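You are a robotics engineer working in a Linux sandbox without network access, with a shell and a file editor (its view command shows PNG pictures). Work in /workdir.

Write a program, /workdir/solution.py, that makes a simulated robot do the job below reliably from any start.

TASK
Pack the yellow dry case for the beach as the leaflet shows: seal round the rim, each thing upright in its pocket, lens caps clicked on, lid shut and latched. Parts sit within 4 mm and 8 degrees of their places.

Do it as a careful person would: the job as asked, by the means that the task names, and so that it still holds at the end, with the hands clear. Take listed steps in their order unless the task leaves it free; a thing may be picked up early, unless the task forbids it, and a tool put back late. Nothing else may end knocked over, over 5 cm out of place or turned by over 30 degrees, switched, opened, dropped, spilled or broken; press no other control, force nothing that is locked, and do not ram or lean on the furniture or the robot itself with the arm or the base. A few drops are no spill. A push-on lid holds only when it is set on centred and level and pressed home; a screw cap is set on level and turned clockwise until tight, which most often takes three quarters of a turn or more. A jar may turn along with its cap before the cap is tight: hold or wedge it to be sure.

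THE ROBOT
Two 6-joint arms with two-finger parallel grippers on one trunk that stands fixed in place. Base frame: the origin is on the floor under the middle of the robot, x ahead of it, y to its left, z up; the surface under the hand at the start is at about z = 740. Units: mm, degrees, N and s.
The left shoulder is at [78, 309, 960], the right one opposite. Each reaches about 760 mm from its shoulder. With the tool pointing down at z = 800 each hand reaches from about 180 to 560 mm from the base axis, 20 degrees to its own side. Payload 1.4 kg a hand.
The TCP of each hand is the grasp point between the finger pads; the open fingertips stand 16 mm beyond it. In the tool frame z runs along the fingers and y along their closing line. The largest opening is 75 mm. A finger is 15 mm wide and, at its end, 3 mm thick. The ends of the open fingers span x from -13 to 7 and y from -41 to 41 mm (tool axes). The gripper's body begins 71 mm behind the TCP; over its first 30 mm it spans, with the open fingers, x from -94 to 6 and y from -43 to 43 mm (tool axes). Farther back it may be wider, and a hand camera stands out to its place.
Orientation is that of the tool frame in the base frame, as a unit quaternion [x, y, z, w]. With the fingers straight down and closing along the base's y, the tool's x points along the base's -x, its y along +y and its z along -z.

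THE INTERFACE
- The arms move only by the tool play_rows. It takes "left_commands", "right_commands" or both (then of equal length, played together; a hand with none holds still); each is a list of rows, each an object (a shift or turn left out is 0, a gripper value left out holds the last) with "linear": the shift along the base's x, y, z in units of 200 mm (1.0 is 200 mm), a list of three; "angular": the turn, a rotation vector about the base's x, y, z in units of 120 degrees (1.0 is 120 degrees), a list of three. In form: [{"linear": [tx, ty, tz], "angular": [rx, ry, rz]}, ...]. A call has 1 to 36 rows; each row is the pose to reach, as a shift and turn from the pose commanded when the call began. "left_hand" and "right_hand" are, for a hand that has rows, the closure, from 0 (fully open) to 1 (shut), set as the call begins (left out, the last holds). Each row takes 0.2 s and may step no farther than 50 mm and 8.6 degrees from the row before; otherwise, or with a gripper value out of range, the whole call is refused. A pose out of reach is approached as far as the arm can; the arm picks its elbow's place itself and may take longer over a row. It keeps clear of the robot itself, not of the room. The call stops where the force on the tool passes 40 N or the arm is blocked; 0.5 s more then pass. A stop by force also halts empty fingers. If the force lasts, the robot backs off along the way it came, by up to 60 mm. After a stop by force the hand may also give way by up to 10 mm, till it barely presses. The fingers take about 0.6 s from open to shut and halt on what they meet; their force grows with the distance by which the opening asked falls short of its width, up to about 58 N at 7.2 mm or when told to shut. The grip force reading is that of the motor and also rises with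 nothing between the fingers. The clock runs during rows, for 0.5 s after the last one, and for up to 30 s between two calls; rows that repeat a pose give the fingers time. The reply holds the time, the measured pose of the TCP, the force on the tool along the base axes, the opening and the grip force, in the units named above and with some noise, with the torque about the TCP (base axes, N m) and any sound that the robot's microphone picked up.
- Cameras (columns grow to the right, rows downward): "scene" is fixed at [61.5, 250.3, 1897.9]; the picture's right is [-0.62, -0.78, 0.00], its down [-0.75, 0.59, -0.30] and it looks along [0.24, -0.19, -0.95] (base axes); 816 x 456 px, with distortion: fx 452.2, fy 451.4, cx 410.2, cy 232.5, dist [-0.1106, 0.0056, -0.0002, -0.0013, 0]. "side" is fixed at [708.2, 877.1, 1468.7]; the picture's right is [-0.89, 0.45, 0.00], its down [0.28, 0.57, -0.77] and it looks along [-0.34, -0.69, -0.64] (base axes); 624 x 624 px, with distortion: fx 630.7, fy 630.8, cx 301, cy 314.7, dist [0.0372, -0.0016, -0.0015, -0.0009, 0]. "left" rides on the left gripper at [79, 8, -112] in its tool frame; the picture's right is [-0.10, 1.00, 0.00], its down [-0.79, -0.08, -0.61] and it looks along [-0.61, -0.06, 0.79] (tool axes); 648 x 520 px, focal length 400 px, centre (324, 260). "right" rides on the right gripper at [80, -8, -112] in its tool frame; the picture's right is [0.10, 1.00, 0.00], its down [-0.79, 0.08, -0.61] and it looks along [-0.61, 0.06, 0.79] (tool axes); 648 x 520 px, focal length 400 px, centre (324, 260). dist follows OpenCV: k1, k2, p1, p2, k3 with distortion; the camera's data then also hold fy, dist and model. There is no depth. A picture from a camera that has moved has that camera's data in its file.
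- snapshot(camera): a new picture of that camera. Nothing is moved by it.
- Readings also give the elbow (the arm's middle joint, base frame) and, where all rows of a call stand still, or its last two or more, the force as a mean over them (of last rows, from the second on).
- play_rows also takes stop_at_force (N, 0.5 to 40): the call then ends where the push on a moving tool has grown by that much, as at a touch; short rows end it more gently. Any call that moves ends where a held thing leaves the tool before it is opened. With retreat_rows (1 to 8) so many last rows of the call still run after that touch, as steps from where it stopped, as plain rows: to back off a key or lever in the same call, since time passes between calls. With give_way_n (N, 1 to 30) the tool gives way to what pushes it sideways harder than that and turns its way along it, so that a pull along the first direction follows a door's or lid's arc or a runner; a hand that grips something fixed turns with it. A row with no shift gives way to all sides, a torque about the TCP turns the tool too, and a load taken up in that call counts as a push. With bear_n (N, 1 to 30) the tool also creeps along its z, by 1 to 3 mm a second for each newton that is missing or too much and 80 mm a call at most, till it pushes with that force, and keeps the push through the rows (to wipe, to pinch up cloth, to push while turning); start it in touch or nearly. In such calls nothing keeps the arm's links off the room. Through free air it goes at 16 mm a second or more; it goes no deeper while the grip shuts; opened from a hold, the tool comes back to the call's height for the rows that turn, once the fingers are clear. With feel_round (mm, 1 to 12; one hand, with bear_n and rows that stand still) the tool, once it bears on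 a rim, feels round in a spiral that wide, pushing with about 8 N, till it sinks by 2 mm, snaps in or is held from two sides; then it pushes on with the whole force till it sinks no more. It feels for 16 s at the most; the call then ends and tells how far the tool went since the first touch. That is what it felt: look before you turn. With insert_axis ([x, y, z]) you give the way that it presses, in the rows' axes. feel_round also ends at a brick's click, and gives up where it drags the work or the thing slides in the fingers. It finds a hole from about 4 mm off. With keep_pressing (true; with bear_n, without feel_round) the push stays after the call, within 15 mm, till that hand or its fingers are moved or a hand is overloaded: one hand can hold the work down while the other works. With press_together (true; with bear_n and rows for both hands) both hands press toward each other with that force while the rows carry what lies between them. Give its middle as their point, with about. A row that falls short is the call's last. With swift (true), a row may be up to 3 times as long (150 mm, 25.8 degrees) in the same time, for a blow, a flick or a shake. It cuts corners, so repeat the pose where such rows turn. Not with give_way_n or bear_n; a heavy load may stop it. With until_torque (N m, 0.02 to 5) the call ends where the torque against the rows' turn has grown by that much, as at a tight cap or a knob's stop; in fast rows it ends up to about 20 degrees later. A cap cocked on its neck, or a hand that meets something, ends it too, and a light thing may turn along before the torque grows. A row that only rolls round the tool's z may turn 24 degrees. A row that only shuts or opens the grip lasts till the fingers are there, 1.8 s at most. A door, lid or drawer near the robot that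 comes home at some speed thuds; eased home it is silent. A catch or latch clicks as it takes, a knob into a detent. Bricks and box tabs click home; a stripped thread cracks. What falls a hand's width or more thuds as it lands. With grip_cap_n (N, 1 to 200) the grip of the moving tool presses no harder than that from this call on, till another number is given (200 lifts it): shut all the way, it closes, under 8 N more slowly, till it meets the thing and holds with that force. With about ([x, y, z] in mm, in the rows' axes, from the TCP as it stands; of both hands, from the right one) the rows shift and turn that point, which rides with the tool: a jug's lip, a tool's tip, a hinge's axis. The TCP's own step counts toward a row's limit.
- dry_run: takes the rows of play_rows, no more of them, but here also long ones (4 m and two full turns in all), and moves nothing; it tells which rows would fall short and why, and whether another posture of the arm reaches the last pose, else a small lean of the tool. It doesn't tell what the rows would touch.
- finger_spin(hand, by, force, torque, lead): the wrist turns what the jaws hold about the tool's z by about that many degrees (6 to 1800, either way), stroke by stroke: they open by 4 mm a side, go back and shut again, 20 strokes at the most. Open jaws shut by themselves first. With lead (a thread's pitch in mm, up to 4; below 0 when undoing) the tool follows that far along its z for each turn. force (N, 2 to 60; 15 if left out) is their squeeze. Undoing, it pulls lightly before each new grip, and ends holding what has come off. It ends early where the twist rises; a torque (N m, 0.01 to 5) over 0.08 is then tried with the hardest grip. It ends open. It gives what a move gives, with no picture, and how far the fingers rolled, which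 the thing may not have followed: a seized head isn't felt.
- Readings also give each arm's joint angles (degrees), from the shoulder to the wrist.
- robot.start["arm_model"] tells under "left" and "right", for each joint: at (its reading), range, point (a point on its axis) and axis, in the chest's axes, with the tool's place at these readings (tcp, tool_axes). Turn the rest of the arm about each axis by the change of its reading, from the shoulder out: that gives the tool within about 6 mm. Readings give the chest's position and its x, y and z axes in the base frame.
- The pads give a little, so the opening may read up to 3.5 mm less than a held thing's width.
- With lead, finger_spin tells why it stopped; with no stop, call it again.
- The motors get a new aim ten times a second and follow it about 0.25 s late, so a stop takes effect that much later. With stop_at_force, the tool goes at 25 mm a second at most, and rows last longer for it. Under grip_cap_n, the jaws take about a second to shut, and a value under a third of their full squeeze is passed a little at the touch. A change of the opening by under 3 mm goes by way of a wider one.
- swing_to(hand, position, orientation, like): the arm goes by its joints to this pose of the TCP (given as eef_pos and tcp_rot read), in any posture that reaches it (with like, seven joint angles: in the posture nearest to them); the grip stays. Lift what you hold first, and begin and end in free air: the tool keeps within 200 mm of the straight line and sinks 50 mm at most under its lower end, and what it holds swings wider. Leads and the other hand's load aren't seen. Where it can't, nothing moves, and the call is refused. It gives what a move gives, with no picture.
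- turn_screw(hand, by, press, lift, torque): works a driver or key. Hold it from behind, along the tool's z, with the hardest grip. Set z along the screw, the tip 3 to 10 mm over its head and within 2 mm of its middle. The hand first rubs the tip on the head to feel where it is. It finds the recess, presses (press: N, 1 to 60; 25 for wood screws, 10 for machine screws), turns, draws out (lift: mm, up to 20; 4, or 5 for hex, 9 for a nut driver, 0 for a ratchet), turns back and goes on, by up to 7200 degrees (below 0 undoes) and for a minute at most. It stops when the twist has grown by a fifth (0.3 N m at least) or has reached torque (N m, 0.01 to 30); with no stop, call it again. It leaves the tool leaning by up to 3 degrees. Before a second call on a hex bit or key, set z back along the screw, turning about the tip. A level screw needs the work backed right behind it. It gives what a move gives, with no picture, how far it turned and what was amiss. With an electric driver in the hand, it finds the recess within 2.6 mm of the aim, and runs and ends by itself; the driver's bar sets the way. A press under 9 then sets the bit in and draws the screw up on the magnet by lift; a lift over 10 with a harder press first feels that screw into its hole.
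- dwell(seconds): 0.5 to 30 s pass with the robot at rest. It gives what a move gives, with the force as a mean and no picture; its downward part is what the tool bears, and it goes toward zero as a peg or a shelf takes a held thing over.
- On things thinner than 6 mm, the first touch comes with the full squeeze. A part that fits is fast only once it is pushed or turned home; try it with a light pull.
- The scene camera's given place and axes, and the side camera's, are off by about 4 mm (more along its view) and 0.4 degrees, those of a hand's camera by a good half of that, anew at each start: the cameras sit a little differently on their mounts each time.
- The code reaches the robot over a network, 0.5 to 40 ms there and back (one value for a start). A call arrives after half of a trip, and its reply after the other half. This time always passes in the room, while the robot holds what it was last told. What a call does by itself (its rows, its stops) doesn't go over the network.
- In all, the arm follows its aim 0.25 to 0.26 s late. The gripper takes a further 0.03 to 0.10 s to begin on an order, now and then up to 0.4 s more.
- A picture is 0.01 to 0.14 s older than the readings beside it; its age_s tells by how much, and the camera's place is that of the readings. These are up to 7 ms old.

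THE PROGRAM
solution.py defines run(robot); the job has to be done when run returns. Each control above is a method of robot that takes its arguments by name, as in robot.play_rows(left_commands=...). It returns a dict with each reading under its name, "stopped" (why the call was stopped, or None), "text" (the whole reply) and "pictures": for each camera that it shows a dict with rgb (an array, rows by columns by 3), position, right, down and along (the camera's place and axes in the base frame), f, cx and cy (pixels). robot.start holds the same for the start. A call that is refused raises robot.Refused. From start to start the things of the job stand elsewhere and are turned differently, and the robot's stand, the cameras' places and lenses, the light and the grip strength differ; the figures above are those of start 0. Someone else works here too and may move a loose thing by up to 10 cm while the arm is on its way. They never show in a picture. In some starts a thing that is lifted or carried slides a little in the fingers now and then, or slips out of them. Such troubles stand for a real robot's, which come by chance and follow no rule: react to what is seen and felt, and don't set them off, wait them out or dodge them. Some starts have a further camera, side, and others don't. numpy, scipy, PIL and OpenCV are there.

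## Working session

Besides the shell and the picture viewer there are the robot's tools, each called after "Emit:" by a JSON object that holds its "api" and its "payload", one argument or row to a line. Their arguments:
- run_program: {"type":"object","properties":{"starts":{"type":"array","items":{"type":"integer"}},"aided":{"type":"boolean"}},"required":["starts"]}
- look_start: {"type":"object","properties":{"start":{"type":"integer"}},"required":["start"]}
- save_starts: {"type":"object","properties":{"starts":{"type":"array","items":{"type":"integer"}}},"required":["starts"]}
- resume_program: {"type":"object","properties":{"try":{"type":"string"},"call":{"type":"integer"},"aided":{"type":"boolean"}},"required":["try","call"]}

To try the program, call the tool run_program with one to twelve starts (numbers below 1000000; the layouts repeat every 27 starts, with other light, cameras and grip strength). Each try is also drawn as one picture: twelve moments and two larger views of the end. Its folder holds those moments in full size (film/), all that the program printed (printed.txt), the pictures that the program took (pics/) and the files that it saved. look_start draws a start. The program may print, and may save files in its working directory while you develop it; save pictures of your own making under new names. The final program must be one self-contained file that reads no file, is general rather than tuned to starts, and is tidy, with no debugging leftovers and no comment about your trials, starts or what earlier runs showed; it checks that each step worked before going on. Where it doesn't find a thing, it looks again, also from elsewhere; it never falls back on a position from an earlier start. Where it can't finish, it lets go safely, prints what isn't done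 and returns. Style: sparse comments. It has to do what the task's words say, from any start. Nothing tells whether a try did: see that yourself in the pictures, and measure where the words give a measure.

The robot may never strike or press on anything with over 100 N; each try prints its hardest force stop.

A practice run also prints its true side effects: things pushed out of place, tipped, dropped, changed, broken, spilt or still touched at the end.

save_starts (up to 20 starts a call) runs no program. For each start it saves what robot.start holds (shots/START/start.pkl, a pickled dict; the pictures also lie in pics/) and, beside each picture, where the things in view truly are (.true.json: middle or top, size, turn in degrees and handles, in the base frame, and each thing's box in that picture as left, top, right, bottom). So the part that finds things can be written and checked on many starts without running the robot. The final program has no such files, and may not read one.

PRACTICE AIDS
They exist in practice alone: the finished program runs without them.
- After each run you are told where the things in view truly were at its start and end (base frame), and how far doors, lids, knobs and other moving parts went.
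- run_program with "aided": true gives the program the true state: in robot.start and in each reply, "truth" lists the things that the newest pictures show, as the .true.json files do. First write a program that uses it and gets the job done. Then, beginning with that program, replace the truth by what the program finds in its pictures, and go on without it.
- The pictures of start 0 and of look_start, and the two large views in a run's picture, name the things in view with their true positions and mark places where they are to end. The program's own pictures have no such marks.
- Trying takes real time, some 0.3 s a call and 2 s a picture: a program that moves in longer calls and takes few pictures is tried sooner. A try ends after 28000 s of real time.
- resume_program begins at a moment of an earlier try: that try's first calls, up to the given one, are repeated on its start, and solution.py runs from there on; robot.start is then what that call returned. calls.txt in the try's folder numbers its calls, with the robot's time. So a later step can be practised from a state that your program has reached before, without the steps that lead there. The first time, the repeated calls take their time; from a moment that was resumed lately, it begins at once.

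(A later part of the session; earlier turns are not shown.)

View /workdir/runs/045_start2026/film.png

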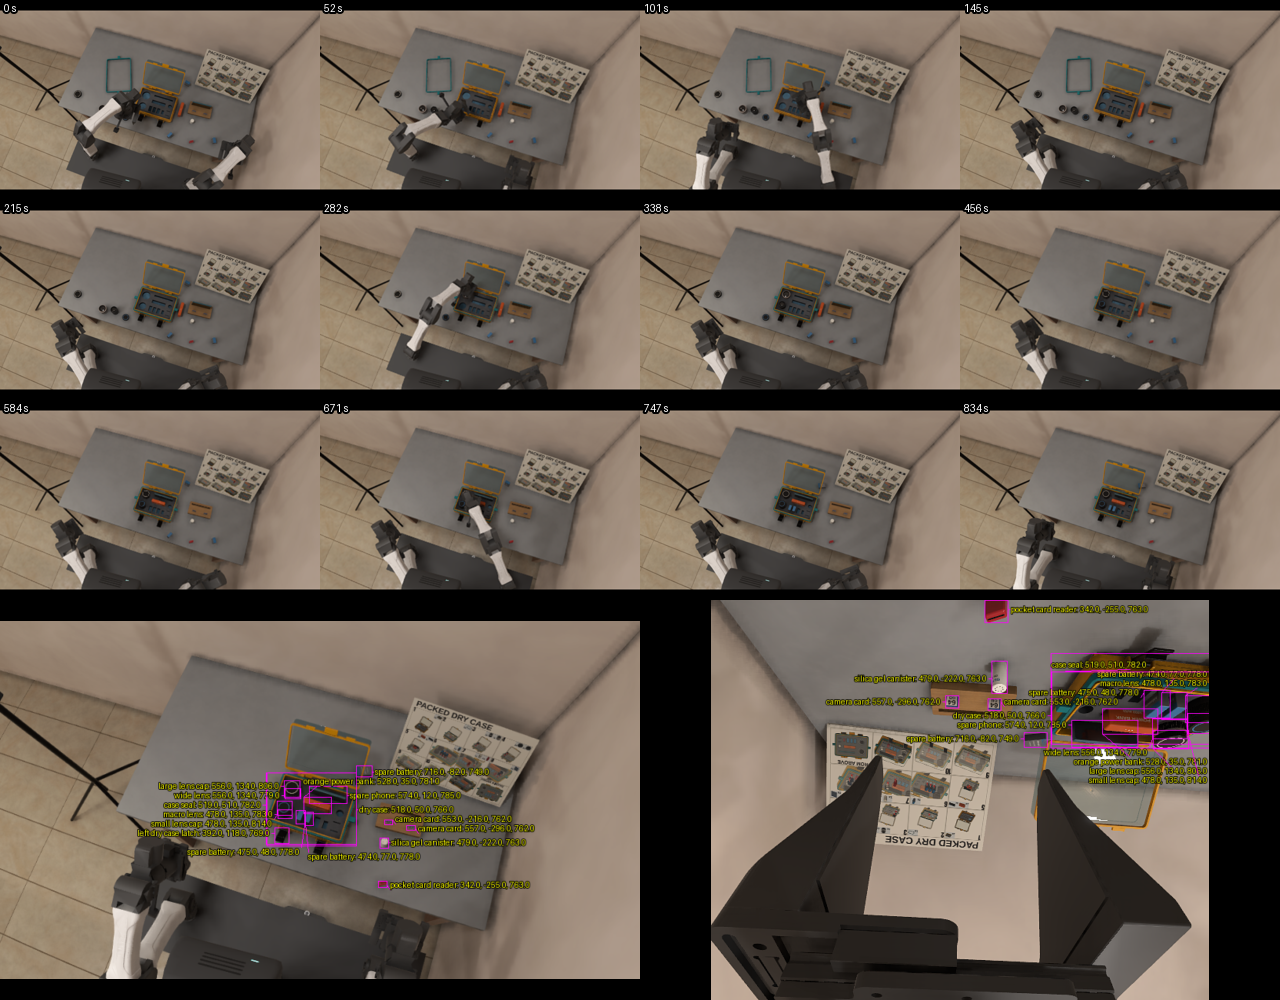

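```bash
cd /workdir && tail -70 runs/045_start2026/calls.txt | cut -c1-200; ls runs/045_start2026/pics | tail -40; ls src; wc -l src/*
```

```text
289 630.0 s play_rows
290 630.0 s snapshot
291 637.3 s play_rows
292 637.3 s snapshot
293 640.7 s play_rows
294 640.7 s snapshot
295 642.2 s play_rows
296 644.1 s play_rows
297 645.6 s play_rows
298 647.3 s play_rows
299 648.3 s play_rows
300 649.8 s play_rows
301 649.9 s snapshot
302 655.6 s play_rows
303 655.6 s snapshot
304 657.7 s play_rows
305 660.5 s play_rows
306 660.5 s snapshot
307 662.8 s play_rows
308 664.3 s play_rows
309 665.8 s play_rows
310 671.4 s play_rows
311 674.1 s play_rows
312 677.2 s play_rows
313 677.9 s play_rows
314 680.1 s play_rows
315 682.6 s play_rows
316 682.6 s snapshot
317 692.0 s play_rows
318 692.0 s snapshot
319 698.2 s play_rows
320 698.2 s snapshot
321 699.6 s play_rows
322 701.5 s play_rows
323 703.6 s play_rows
324 704.3 s play_rows
325 706.9 s play_rows
326 709.2 s play_rows
327 715.2 s play_rows
328 715.2 s snapshot
329 718.9 s play_rows
330 724.8 s play_rows
331 724.8 s snapshot
332 736.9 s play_rows
333 736.9 s snapshot
334 742.2 s play_rows
335 747.4 s play_rows
336 747.4 s snapshot
337 751.1 s play_rows
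338 757.0 s play_rows
339 757.0 s snapshot
340 770.3 s play_rows
341 770.3 s snapshot
342 775.0 s play_rows
343 780.1 s play_rows
344 780.1 s snapshot
345 783.8 s play_rows
346 789.8 s play_rows
347 789.8 s snapshot
348 802.4 s play_rows
349 802.4 s snapshot
350 807.1 s play_rows
351 812.2 s play_rows
352 812.2 s snapshot
353 815.9 s play_rows
354 821.9 s play_rows
355 821.9 s snapshot
356 828.9 s play_rows
357 828.9 s snapshot
358 834.0 s play_rows
329_scene.json
329_scene.png
331_right.json
331_right.png
338_right.json
338_right.png
340_right.json
340_right.png
343_right.json
343_right.png
354_right.json
354_right.png
356_scene.json
356_scene.png
358_right.json
358_right.png
366_scene.json
366_scene.png
369_right.json
369_right.png
371_right.json
371_right.png
374_scene.json
374_scene.png
377_right.json
377_right.png
379_right.json
379_right.png
382_scene.json
382_scene.png
385_right.json
385_right.png
387_right.json
387_right.png
390_scene.json
390_scene.png
393_right.json
393_right.png
395_right.json
395_right.png
a_geom.py
b_shapes.py
c_plan.py
d_vision.py
e_arm.py
f_world.py
g_grasp.py
h_pack.py
i_close.py
   139 src/a_geom.py
   156 src/b_shapes.py
   157 src/c_plan.py
   529 src/d_vision.py
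   204 src/e_arm.py
   676 src/f_world.py
   327 src/g_grasp.py
   542 src/h_pack.py
   198 src/i_close.py
  2928 total
```

```bash
cd /workdir && ls runs/045_start2026/pics/*scene.png | tr '\n' ' '; python3 - <<'E'
import glob,cv2,numpy as np,json
fs=sorted(glob.glob('runs/045_start2026/pics/*scene.png'))
out=[]
for f in fs:
    im=cv2.imread(f)
    c=im[160:290,420:560]
    c=cv2.resize(c,None,fx=2,fy=2,interpolation=cv2.INTER_CUBIC)
    c=np.clip(c*1.5,0,255).astype(np.uint8)
    cv2.putText(c,f.split('/')[-1][:3],(3,15),0,0.5,(0,255,255),1)
    out.append(c)
while len(out)%5: out.append(out[0]*0)
cv2.imwrite('m.png',np.vstack([np.hstack(out[i:i+5]) for i in range(0,len(out),5)]))
E
```

```text
runs/045_start2026/pics/000_scene.png runs/045_start2026/pics/004_scene.png runs/045_start2026/pics/063_scene.png runs/045_start2026/pics/102_scene.png runs/045_start2026/pics/106_scene.png runs/045_start2026/pics/115_scene.png runs/045_start2026/pics/145_scene.png runs/045_start2026/pics/171_scene.png runs/045_start2026/pics/211_scene.png runs/045_start2026/pics/239_scene.png runs/045_start2026/pics/269_scene.png runs/045_start2026/pics/301_scene.png runs/045_start2026/pics/329_scene.png runs/045_start2026/pics/356_scene.png runs/045_start2026/pics/366_scene.png runs/045_start2026/pics/374_scene.png runs/045_start2026/pics/382_scene.png runs/045_start2026/pics/390_scene.png 
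```

View /workdir/m.png

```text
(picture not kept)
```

```bash
cd /workdir && cat src/c_plan.py src/g_grasp.py
```

```text
# ---------------------------------------------------------------- clearance

# Sections of a finger: z, the x of its slanted edge, its thickness.
FINGER = np.array([(16, -5, 2.7), (-12, -30, 7.5), (-37, -53, 18), (-45, -68, 21), (-50, -92, 22), (-66, -92, 22)])
FINGER_STEPS = [[np.interp(-z, -FINGER[:, 0], column) for column in FINGER.T]
                for z in (16, 10, 3, -5, -14, -23, -32, -41, -50, -64)]


def finger_points():
    points = []
    for z, edge, thick in FINGER_STEPS:
        for x in np.linspace(edge, 6, int((6 - edge) / (9 if z > -20 else 18)) + 2):
            points.append((x, thick, z, 0))
            if -60 < z < 0:
                points.append((x, 0, z, 0))
    return np.array(points, float)


FINGER_BALLS = finger_points()
BODY_BALLS = np.array([(x, y, -76, 13) for x in (-82, -57, -31, -6) for y in (-36, -12, 12, 36)]
                      + [(-44, 0, z, 27) for z in (-105, -135, -165)] + [(-76, 0, -98, 18)]
                      + [(x, 0, -119, 9) for x in (0, 20, 40, 60)] + [(88, y, -121, 21) for y in (-8, 8)], float)


def hand_balls(opening):
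    finger = FINGER_BALLS + [0, opening / 2, 0, 0]
    return np.vstack([finger, finger * [1, -1, 1, 1], BODY_BALLS])


def arm_balls(base, q, opening):
    """Balls (x, y, z, radius) that cover the arm, for each row of joint angles."""
    top, elbow, fore, wrist, tcp = links(base, np.atleast_2d(q))
    groups = ((tcp, hand_balls(opening)),
              (wrist, np.array([(-45, 0, 0, 36), (-65, 0, 0, 38.0)])),
              (fore, np.array([(0, 0, 0, 45.0)])),
              (elbow, np.array([(0, 0, z, 45.0) for z in (0, 50, 100, 150, 200)])),
              (top, np.array([(0, 0, z, 38.0) for z in (0, 50, 100, 150, 200)])))
    return np.concatenate([moved_balls(T, B) for T, B in groups], 1)


def moved_balls(T, B):
    out = np.empty((len(T), len(B), 4))
    out[..., :3] = B[:, :3] @ T[:, :3, :3].transpose(0, 2, 1) + T[:, None, :3, 3]
    out[..., 3] = B[:, 3]
    return out


class Solid:
    """A box, or a cylinder about its z, between two corners in the frame T."""

    def __init__(self, T, low, high, is_round=False, margin=0.0):
        low, high = np.array(low, float), np.array(high, float)
        self.T = T @ shift(*(low + high) / 2)
        self.half, self.is_round, self.margin = (high - low) / 2, is_round, margin

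    def distance(self, P):
        d = abs((P - self.T[:3, 3]) @ self.T[:3, :3])
        if self.is_round:
            d[..., 0], d[..., 1] = np.hypot(d[..., 0], d[..., 1]), 0
        d -= self.half
        inside = np.minimum(np.maximum(np.maximum(d[..., 0], d[..., 1]), d[..., 2]), 0)
        d = np.maximum(d, 0)
        return np.sqrt(np.einsum("...i,...i", d, d)) + inside - self.margin


def clearance(balls, solids, enough=25.0):
    """Least distance between each set of balls and the solids, capped at enough."""
    least = np.full(len(balls), enough)
    if not len(balls):
        return least
    low = (balls[..., :3] - balls[..., 3:]).min(1) - enough
    high = (balls[..., :3] + balls[..., 3:]).max(1) + enough
    for solid in solids:
        extent = abs(solid.T[:3, :3]) @ solid.half + solid.margin
        near = ((solid.T[:3, 3] + extent > low) & (solid.T[:3, 3] - extent < high)).all(1)
        if near.any():
            B = balls[near]
            least[near] = np.minimum(least[near], (solid.distance(B[..., :3]) - B[..., 3]).min(1))
    return least


def arm_clearance(base, q, opening, solids, load=None, enough=25.0):
    """Clearance of the arm, and of the balls that it carries, from the solids and from itself."""
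    q = np.atleast_2d(q)
    balls = arm_balls(base, q, opening)
    camera, upper = balls[:, -14, None], balls[:, -5:]
    own = (norm(camera[..., :3] - upper[..., :3], axis=2) - camera[..., 3] - upper[..., 3]).min(1)
    if load is not None:
        balls = np.concatenate([moved_balls(fk(base, q), load), balls], 1)
    column = Solid(base, (-55, -55, -110), (55, 55, 45), True)
    return np.minimum.reduce([clearance(balls, solids, enough), clearance(balls[:, :-10], [column], enough), own])


def hand_solids(T, width=None):
    """Given the width that it holds, the fingers are followed closely, with room to let go."""
    solids = [Solid(T, (-75, -30, -190), (-15, 30, -80), margin=8), Solid(T, (-95, -62, -110), (8, 62, -50), margin=6),
              Solid(T, (-20, -25, -140), (108, 25, -100), margin=8)]
    if width is None:
        return solids + [Solid(T, (-45, -52, -50), (8, 52, 16), margin=8)]
    for (tip, _, _), (root, edge, thick) in zip(FINGER_STEPS, FINGER_STEPS[1:-1]):
        for y in (width / 2, -width / 2 - 4 - thick):
            solids.append(Solid(T, (edge, y, root), (6, y + 4 + thick, tip)))
    return solids


def joint_steps(base, a, b, length, turn=7.0):
    """Joint angles from a to b, so dense that the TCP moves at most so far between two."""
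    T = fk(base, np.linspace(a, b, 9))
    steps = np.array([gap(A, B) for A, B in zip(T, T[1:])])
    n = 8.4 * max(norm(steps[:, :3], axis=1).max() / length, norm(steps[:, 3:], axis=1).max() / turn)
    return np.linspace(a, b, int(max(n, abs(b - a).max() / 10)) + 2)


def route(base, start, goal, free):
    """Corners of a clear way in joint space, from a lazily checked road map; free(q) gives clearances."""
    ends = np.array([start, goal])
    end_room, end_place = free(ends), fk(base, ends)[:, :3, 3]

    def clear(q):
        away = norm(fk(base, q)[:, None, :3, 3] - end_place, axis=2)
        return free(q) >= np.minimum(14, (end_room - 2 + 0.06 * away).min(1))

    if clear(joint_steps(base, start, goal, 10, 4)).all():
        return ends
    rng = np.random.default_rng(int(abs(100 * ends).sum()))
    for count, wide in ((80, 1.0), (150, 2.0), (300, 2.8)):
        nodes = start + rng.uniform(-0.25, 1.25, (count, 1)).clip(0, 1) * (goal - start)
        change = (rng.normal(size=(count, 6)) * [6, 8, 12, 10, 6, 14] - [0, 14, 0, 0, 0, 0])
        change *= wide * rng.uniform(0.15, 1.3, (count, 1))
        change[:, 3] -= 0.7 * (change[:, 1] + change[:, 2])
        shifts = [*np.outer((40, 90, 150), UP), *rng.uniform((-120, -120, 0), (120, 120, 70), (count // 10, 3))]
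        beside = ik(base, np.vstack([shift(*d) @ fk(base, ends) for d in shifts]))
        nodes = np.clip(np.vstack([nodes + change, beside]), JOINT_LOW + [4, 4, 12, 4, 4, 4], JOINT_HIGH - 4)
        nodes = np.vstack([ends, nodes[clear(nodes)]])
        cost = norm((nodes[:, None] - nodes) * [2, 2, 1.5, 1, 1, 0.6], axis=2) + 5
        checked = set()
        while len(checked) < 3 * count:
            before = dijkstra(cost, indices=1, return_predecessors=True)[1]
            if before[0] < 0:
                break
            way = [0]
            while way[-1] != 1:
                way.append(before[way[-1]])
            for a, b in zip(way, way[1:]):
                if (a, b) not in checked:
                    checked.add((a, b))
                    if not clear(joint_steps(base, nodes[a], nodes[b], 10, 4)).all():
                        # Other ways through these corners are likely to be blocked too.
                        cost[[a, b]] *= 1.04
                        cost[:, [a, b]] *= 1.04
                        cost[a, b] = cost[b, a] = 0
                        break
            else:
                return nodes[way]
    return None


# ---------------------------------------------------------------- choosing grasps

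# How far (lean, twist) the pads may be off a thing's faces; closing then draws it into line.
SQUARE = [(0, 0)]
SKEWS = (SQUARE, [(lean, twist) for lean in (0, -4, 4, -8, 8) for twist in (0, -12, 12)],
         [(lean, twist) for lean in (0, -12, 12, -16, 16, -20, 20) for twist in (0, -12, 12, -24, 24)])
PASS_COST, LID_COST = 4.0, 8.0


def way_out(poses, distance, upward=1.0):
    """The poses drawn back along the fingers and, by that weight, upward."""
    out = np.multiply(UP, upward) - poses[..., :3, 2]
    moved = poses.copy()
    moved[..., :3, 3] += distance * out / norm(out, axis=-1, keepdims=True)
    return moved


def dipped(x, y, z, yaw, tilt):
    """The tool pose whose fingertips reach down to z."""
    return tool((x, y, z + max(16 * np.cos(tilt * RAD) + a * np.sin(tilt * RAD) for a in (7, -6))), yaw, tilt)


def tipped(x, y, z, tilt):
    """The same with the fingertips, rather than the TCP, over x and y."""
    return dipped(x - 11 * np.sin(tilt * RAD), y, z, 0, tilt)


def columns(rows):
    return tuple(np.array(column) for column in zip(*rows))


def clears_palm(name, grasp):
    return Thing(name, None).balls(inv(grasp))[:, 2].min() > -46


def seal_grasps():
    rows = []
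    for tilt, side in itertools.product(range(-20, 66, 5), (-1, 1)):
        for face, wall, stations in ((0, 89.8, (-105, -70, -35, 0, 40, 80)), (90, 132.9, (-64, -46, -28, 28, 55))):
            for along in stations:
                cost = (tilt / 32) ** 2 + ((along + 30) / 45) ** 2
                rows.append((rot(2, face) @ tipped(along, side * wall, 4.5, tilt), 6, 0, cost))
    return columns(rows)


@lru_cache
def top_grasps(name, lean=0):
    """Tool poses in the thing's frame, its extent across and along the pads, and a cost."""
    if name == "seal":
        return seal_grasps()
    shape, rows = SHAPES[name], []
    faces = (0, 90) if name in ("battery", "card reader") else (0, 180) if shape.turn == 360 else (0,)
    depths = (-5.5,) if "cap" in name else (10, 6) if "lens" in name else (-2, -6) if name == "card" else (8, 2, -4)
    pivot = shift(z=shape.height * (0.3 if shape.turn == 360 else 0.7))
    for face, (rank, depth), tilt in itertools.product(faces, enumerate(depths), range(-45, 76, 5)):
        length, width = shape.size[:2][::-1 if face == 90 else 1]
        for along in (0, -15, -30, -45, 20) if length > 60 else (0,):
            G = dipped(along, 0, shape.height - depth - 16, 0, tilt)
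            if abs(along) < length / 2 - 5 and clears_palm(name, rot(2, face) @ G):
                cost = (tilt / 32) ** 2 + 0.5 * rank ** 2 + (along / 22) ** 2 + 0.3 * (width > length)
                spread = 2 * (shape.height - pivot[2, 3]) * np.sin(abs(lean) * RAD)
                rows.append((rot(2, face) @ pivot @ rot(0, lean) @ inv(pivot) @ G, width + spread, length, cost))
    return columns(rows)


@lru_cache
def all_grasps(name):
    """Tool poses, widths and costs of the grasps from every side."""
    shape, rows = SHAPES[name], []
    for rest, face, tilt in itertools.product(shape.rests, (0, 90, 180, 270), range(-30, 46, 15)):
        back = inv(rot(2, face) @ rest)
        length, width, height = shape.size @ abs(back[:3, :3])
        if width > 67 or (shape.is_round and abs(back[0, 1]) < 0.5):
            continue
        is_rolling = shape.is_round and abs(back[2, 0]) > 0.5
        depths = [height / 2 + 7] if is_rolling else sorted({min(depth, height - 1.2) for depth in (11, 20)})
        reach = 0 if shape.is_round and not is_rolling else max(0.4 * length - 4, 0)
        for depth, along in itertools.product(depths, sorted({-reach, 0, reach})):
            G = back @ tipped(along, 0, height - depth, tilt)
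            cost = (tilt / 60) ** 2 + (along / 40) ** 2 + 8 / depth
            if clears_palm(name, G):
                rows += [(rot(2, turn) @ G, width, cost) for turn in range(0, 180 if shape.is_round else 1, 30)]
    return columns(rows)


def pose_costs(arm, poses, openings, solids, rise, upward=1.0, enough=7.0, leaves=True):
    """What it costs to work at each pose and to leave it; infinite where the arm cannot."""
    openings = np.broadcast_to(openings, len(poses))
    stations = [poses] + [way_out(poses, 20, upward), way_out(poses, HOVER, upward), shift(z=rise) @ poses] * leaves
    free = np.min([arm.slack(P) for P in stations], 0)
    room = np.where(free > 2.5, enough, -1.0)
    for P, opening in itertools.product(stations, np.unique(openings)):
        k = np.flatnonzero((room > 0.5) & (openings == opening))
        if len(k):
            room[k] = np.minimum(room[k], arm.room(P[k], opening, solids, None, enough))
    cost = (np.maximum(14 - free, 0) / 8) ** 3 + ((enough - room) / 5.5) ** 2
    return np.where((room > 0.5) & (openings < 80), cost, np.inf)


def cheapest(costs, count):
    order = np.argsort(costs)[:count]
    return order[np.isfinite(costs[order])]


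class Hold:
    """A hand's grasp of a thing: the tool's pose in the thing's frame, and the same before the fingers close.

    The goal is where this grasp puts the thing; the meeting is where it takes the thing from the other hand.
    """

    def __init__(self, arm, thing, grasp, width, cost, goal=None):
        self.arm, self.thing, self.width, self.cost, self.goal = arm, thing, width, cost, goal
        self.grasp = self.reach = grasp
        self.opening = min(width + 14, 75)
        self.meeting, self.lid_plan, self.first_grasp, self.views = None, None, None, []
        self.drift, self.was_pushed = np.zeros(2), False

    @property
    def is_held(self):
        return self.first_grasp is not None and max(self.width - 5, 0.3) < self.arm.opening < self.width + 7

    @property
    def is_askew(self):
        return self.arm.opening > self.width + 1

    @property
    def load(self):
        return self.thing.balls(inv(self.grasp))

    @property
    def pose(self):
        return self.arm.pose @ inv(self.grasp)


class Access:
    """For each top grasp of a thing at T: the arm's cheapest tool pose, the opening it needs, and the cost."""

    def __init__(self, arm, thing, T, solids, spare, rise, skews, qualms=lambda poses: 0):
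        self.arm, self.thing, self.T = arm, thing, T
        self.grasps, self.widths = top_grasps(thing.name)[:2]
        self.cost = np.full(len(self.grasps), np.inf)
        self.poses, self.openings = np.zeros_like(self.grasps), np.zeros(len(self.grasps))
        turn = thing.shape.turn
        for (lean, twist), upward in itertools.product(skews, (1.0,) if skews is SQUARE else (1.0, 0.0)):
            if twist and turn != 180:
                continue
            G, width, length, cost = top_grasps(thing.name, lean)
            poses = T @ rot(2, np.arange(0, 360, turn or 15) + twist)[:, None] @ G
            opening = width + spare + length * np.sin(abs(twist) * RAD)
            costs = pose_costs(arm, poses.reshape(-1, 4, 4), np.tile(opening, len(poses)), solids, rise, upward)
            costs = costs.reshape(len(poses), -1) + cost / 2 + 0.6 * abs(lean) + 0.15 * abs(twist) + qualms(poses)
            k = np.flatnonzero(costs.min(0) < self.cost)
            self.cost[k], self.openings[k], self.poses[k] = costs.min(0)[k], opening[k], poses[costs.argmin(0)[k], k]

    def taking(self, k, give=None):
        hold = Hold(self.arm, self.thing, self.grasps[k], self.widths[k], self.cost[k])
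        hold.reach, hold.opening = inv(self.T) @ self.poses[k], min(self.openings[k], 75)
        if give:
            hold.goal, hold.cost = give.poses[k] @ inv(hold.grasp), hold.cost + give.cost[k]
        return hold

    def givings(self):
        turns = rot(2, np.arange(0, 360, self.thing.shape.turn or 30))
        return [Hold(self.arm, self.thing, G, self.widths[k], self.cost[k], self.poses[k] @ inv(G))
                for k in self.varied(40) for G in turns @ self.grasps[k]]

    def varied(self, count):
        """The cheapest grasps, leaving out those that are much like a cheaper one."""
        kept = []
        for k in cheapest(self.cost, 400):
            if len(kept) < count and all(norm(gap(self.grasps[k], self.grasps[j])) > 12 for j in kept):
                kept.append(k)
        return kept


def lying_holds(world, thing, arms, solids):
    grasps, widths, costs = all_grasps(thing.name)
    poses = thing.T @ grasps
    k = np.flatnonzero(poses[:, 2, 2] < -0.3)
    holds = []
    for arm in arms:
        total = costs[k] + thing.misgivings(poses[k]) + 2 + 2 * poses[k, 2, 2]
        total += pose_costs(arm, poses[k], widths[k] + 10, solids, world.sunk(thing) + 6)
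        holds += [Hold(arm, thing, grasps[k[j]], widths[k[j]], total[j]) for j in cheapest(total, 10)]
    for hold in holds:
        hold.opening = min(hold.width + 10, 75)
    return holds


def pass_costs(hold, options):
    """What it costs each of the other hand's holds to take over; infinite where the grippers would meet."""
    grasps = inv(hold.grasp) @ np.array([option.grasp for option in options])
    widths = np.array([option.width for option in options])
    solids = hand_solids(np.eye(4), hold.width)
    room = np.where(grasps[:, 2, 2] < 0.4, 14.0, -1.0)
    stations = [(grasps @ shift(z=-d), 14) for d in (0, 20, 45)] + [(shift(z=d) @ grasps, 0) for d in (0, 20, 45)]
    for (P, spare), width in itertools.product(stations, np.unique(widths)):
        k = np.flatnonzero((room > 3) & (widths == width))
        room[k] = np.minimum(room[k], clearance(moved_balls(P[k], hand_balls(width + spare)), solids, 14.0))
    return np.where(room > 3, [option.cost for option in options] + ((14 - room) / 6) ** 2 + PASS_COST, np.inf)


def plan_meeting(world, hold, onward):
    """A pose, low and if possible beside the case, in which the thing can change hands; or None."""
    solids = world.fixtures([hold.thing])
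    turns = np.tile(np.eye(4), (3000, 1, 1))
    turns[:, :3, :3] = Rotation.random(len(turns), random_state=0).as_matrix()
    across = turns[:, 1] @ (hold.grasp - onward.grasp)[:, 2] * SIGN[hold.arm.hand]
    turns = turns[np.argsort(-across)[:500]] @ shift(z=-hold.thing.shape.height / 2)
    T = np.vstack([shift(x, y, TABLE_Z + z) @ turns for x in (300, 380, 460) for y in (-160, -80, 0, 80, 160)
                   for z in (110, 160, 220)])
    stations = [(h, T @ h.grasp @ shift(z=-d)) for h in (hold, onward) for d in (0, HOVER)]
    free = np.min([h.arm.slack(P) for h, P in stations], 0)
    cost = (np.maximum(20 - free, 0) / 8) ** 2 + (T[:, 2, 3] + np.maximum(world.front_x + 115 - T[:, 0, 3], 0)) / 60
    cost -= np.minimum(norm(T[:, :2, 3] - world.case[:2, 3], axis=1), 220) / 100
    k = cheapest(np.where(free > 8, cost, np.inf), 600)
    for h, P in stations:
        k = k[h.arm.room(P[k], h.opening, solids, h.load) > 22]
    for j in k[:40]:
        giver = hold.arm.solids(stations[0][1][j], hold.width)
        balls = arm_balls(onward.arm.base, [ik(onward.arm.base, P[j]) for _, P in stations[2:]], onward.opening)
        if min(clearance(balls, giver[:3]).min(), clearance(balls[:, -13:], giver).min()) > 18:
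            return T[j]
    return None


def outlook(holds, givings):
    """A guess at the cost still to come after each of one hand's holds; less if the other can take it home."""
    others = [giving for giving in givings if giving.arm is not holds[0].arm]
    detour = min(giving.cost + PASS_COST * (3.5 if giving in others else 2.5) for giving in givings)
    own = np.array([hold.cost for hold in holds])
    return np.min([own + detour] + [pass_costs(g, holds) + g.cost for g in others[::len(others) // 8 + 1]], 0) - own


def plan_passes(world, firsts, gives, limit=np.inf):
    """The cheapest run of holds that starts with one of the first and ends at the goal; or None."""
    thing, order, queue = gives[0].thing, itertools.count(), []
    givings = [giving for give in gives for giving in give.givings()]

    @lru_cache
    def go_betweens(arm):
        holds = [Hold(arm, thing, *row) for row in zip(*all_grasps(thing.name))]
        return holds, outlook(holds, givings)

    def extend(chain, options, to_come):
        costs = chain[-1].cost + pass_costs(chain[-1], options)
        for k in cheapest(costs + to_come, 4):
            onward = copy(options[k])
            onward.cost = costs[k]
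            heapq.heappush(queue, (costs[k] + to_come[k] - 1.5 * len(chain), next(order), chain + [onward], False))
            to_come[k] += 0.5

    for arm in world.arms if givings else ():
        holds = [hold for hold in firsts if hold.arm is arm]
        if holds:
            for hold, cost in zip(holds, outlook(holds, givings)):
                queue.append((hold.cost + cost, next(order), [hold], False))
    queue = sorted(queue)[:16]
    for _ in range(90):
        if not queue or queue[0][0] >= limit:
            break
        hope, _, chain, is_detour = heapq.heappop(queue)
        hold, other = chain[-1], world.other(chain[-1].arm)
        if is_detour:
            extend(chain, *go_betweens(other))
            continue
        if len(chain) > 1:
            hold.meeting = plan_meeting(world, *chain[-2:])
            if hold.meeting is None:
                continue
            if hold.goal is not None:
                return chain
        lasts = [giving for giving in givings if giving.arm is other]
        if lasts:
            extend(chain, lasts, np.zeros(len(lasts)))
        heapq.heappush(queue, (hope + 0.1, next(order), chain, True))
    return None


def plan_gives(world, thing, place):
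    name, x, y, z = place
    goal = world.case @ shift(x, y, LIP_Z - DEPTHS[name] if name == "seal" else z)
    for skews in (SQUARE, [(-3, 0), (3, 0)]):
        gives = [Access(arm, thing, goal, world.fixtures([thing]), 4, DEPTHS[name] + 6, skews) for arm in world.arms]
        if min(give.cost.min() for give in gives) < np.inf:
            break
    return gives


def plan_holds(world, gives, arms, solids):
    """The holds, hand after hand, that bring a thing to its place if one of the arms takes it; or None."""
    thing, chain, limit = gives[0].thing, None, np.inf

    def qualms(poses):
        return thing.misgivings(poses) + (world.overlean(thing, poses) / 4) ** 2

    for skews in SKEWS if lean_of(thing.T) < 40 or thing.name == "seal" else ():
        takes = [Access(arm, thing, thing.T, solids, 12, world.sunk(thing) + 6, skews, qualms) for arm in arms]
        for hold in [take.taking(k, give) for take in takes for give in gives if give.arm is take.arm
                     for k in cheapest(take.cost + give.cost, 1)]:
            if hold.cost - PASS_COST < limit:
                chain, limit = [hold], hold.cost - PASS_COST
        if thing.name != "seal" and limit > PASS_COST:
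            passes = plan_passes(world, [take.taking(k) for take in takes for k in take.varied(60)], gives, limit)
            if passes and passes[-1].cost < limit + 1.5:
                chain, limit = passes, passes[-1].cost - 1.5
        if limit < 2.2 * PASS_COST:
            break
    if chain or thing.name == "seal":
        return chain
    return plan_passes(world, lying_holds(world, thing, arms, solids), gives)


def plan_rests(world, hold):
    """Poses in which the held thing can be left, the best first: as it stood, or on a roomy patch of the table."""
    arm, thing = hold.arm, hold.thing
    solids = world.solids(arm, [thing])
    T = np.array([flat(x, y, yaw) @ rest for x in range(world.front_x + 100, 620, 50) for y in range(-400, 600, 50)
                  for yaw in range(0, 360, 30) for rest in thing.shape.rests if (rest @ hold.grasp)[2, 2] < -0.3])
    room = clearance(moved_balls(T, thing.balls(np.eye(4))), solids[1:], 60.0)
    cost = np.where(room > 10, norm(T[:, :3, 3] - thing.T[:3, 3], axis=1) / 150 - room / 15 - 2 * T[:, 2, 2], np.inf)
    T, cost = np.vstack([[thing.T], T]), np.r_[-10 if lean_of(thing.T) < 15 and not hold.is_askew else np.inf, cost]
    k = cheapest(np.where(arm.slack(T @ hold.grasp) > 2.5, cost, np.inf), 400)
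    cost = cost[k] + pose_costs(arm, shift(z=2) @ T[k] @ hold.grasp, hold.width + 8, solids, 8)
    return T[k[cheapest(cost, 4)]]
```

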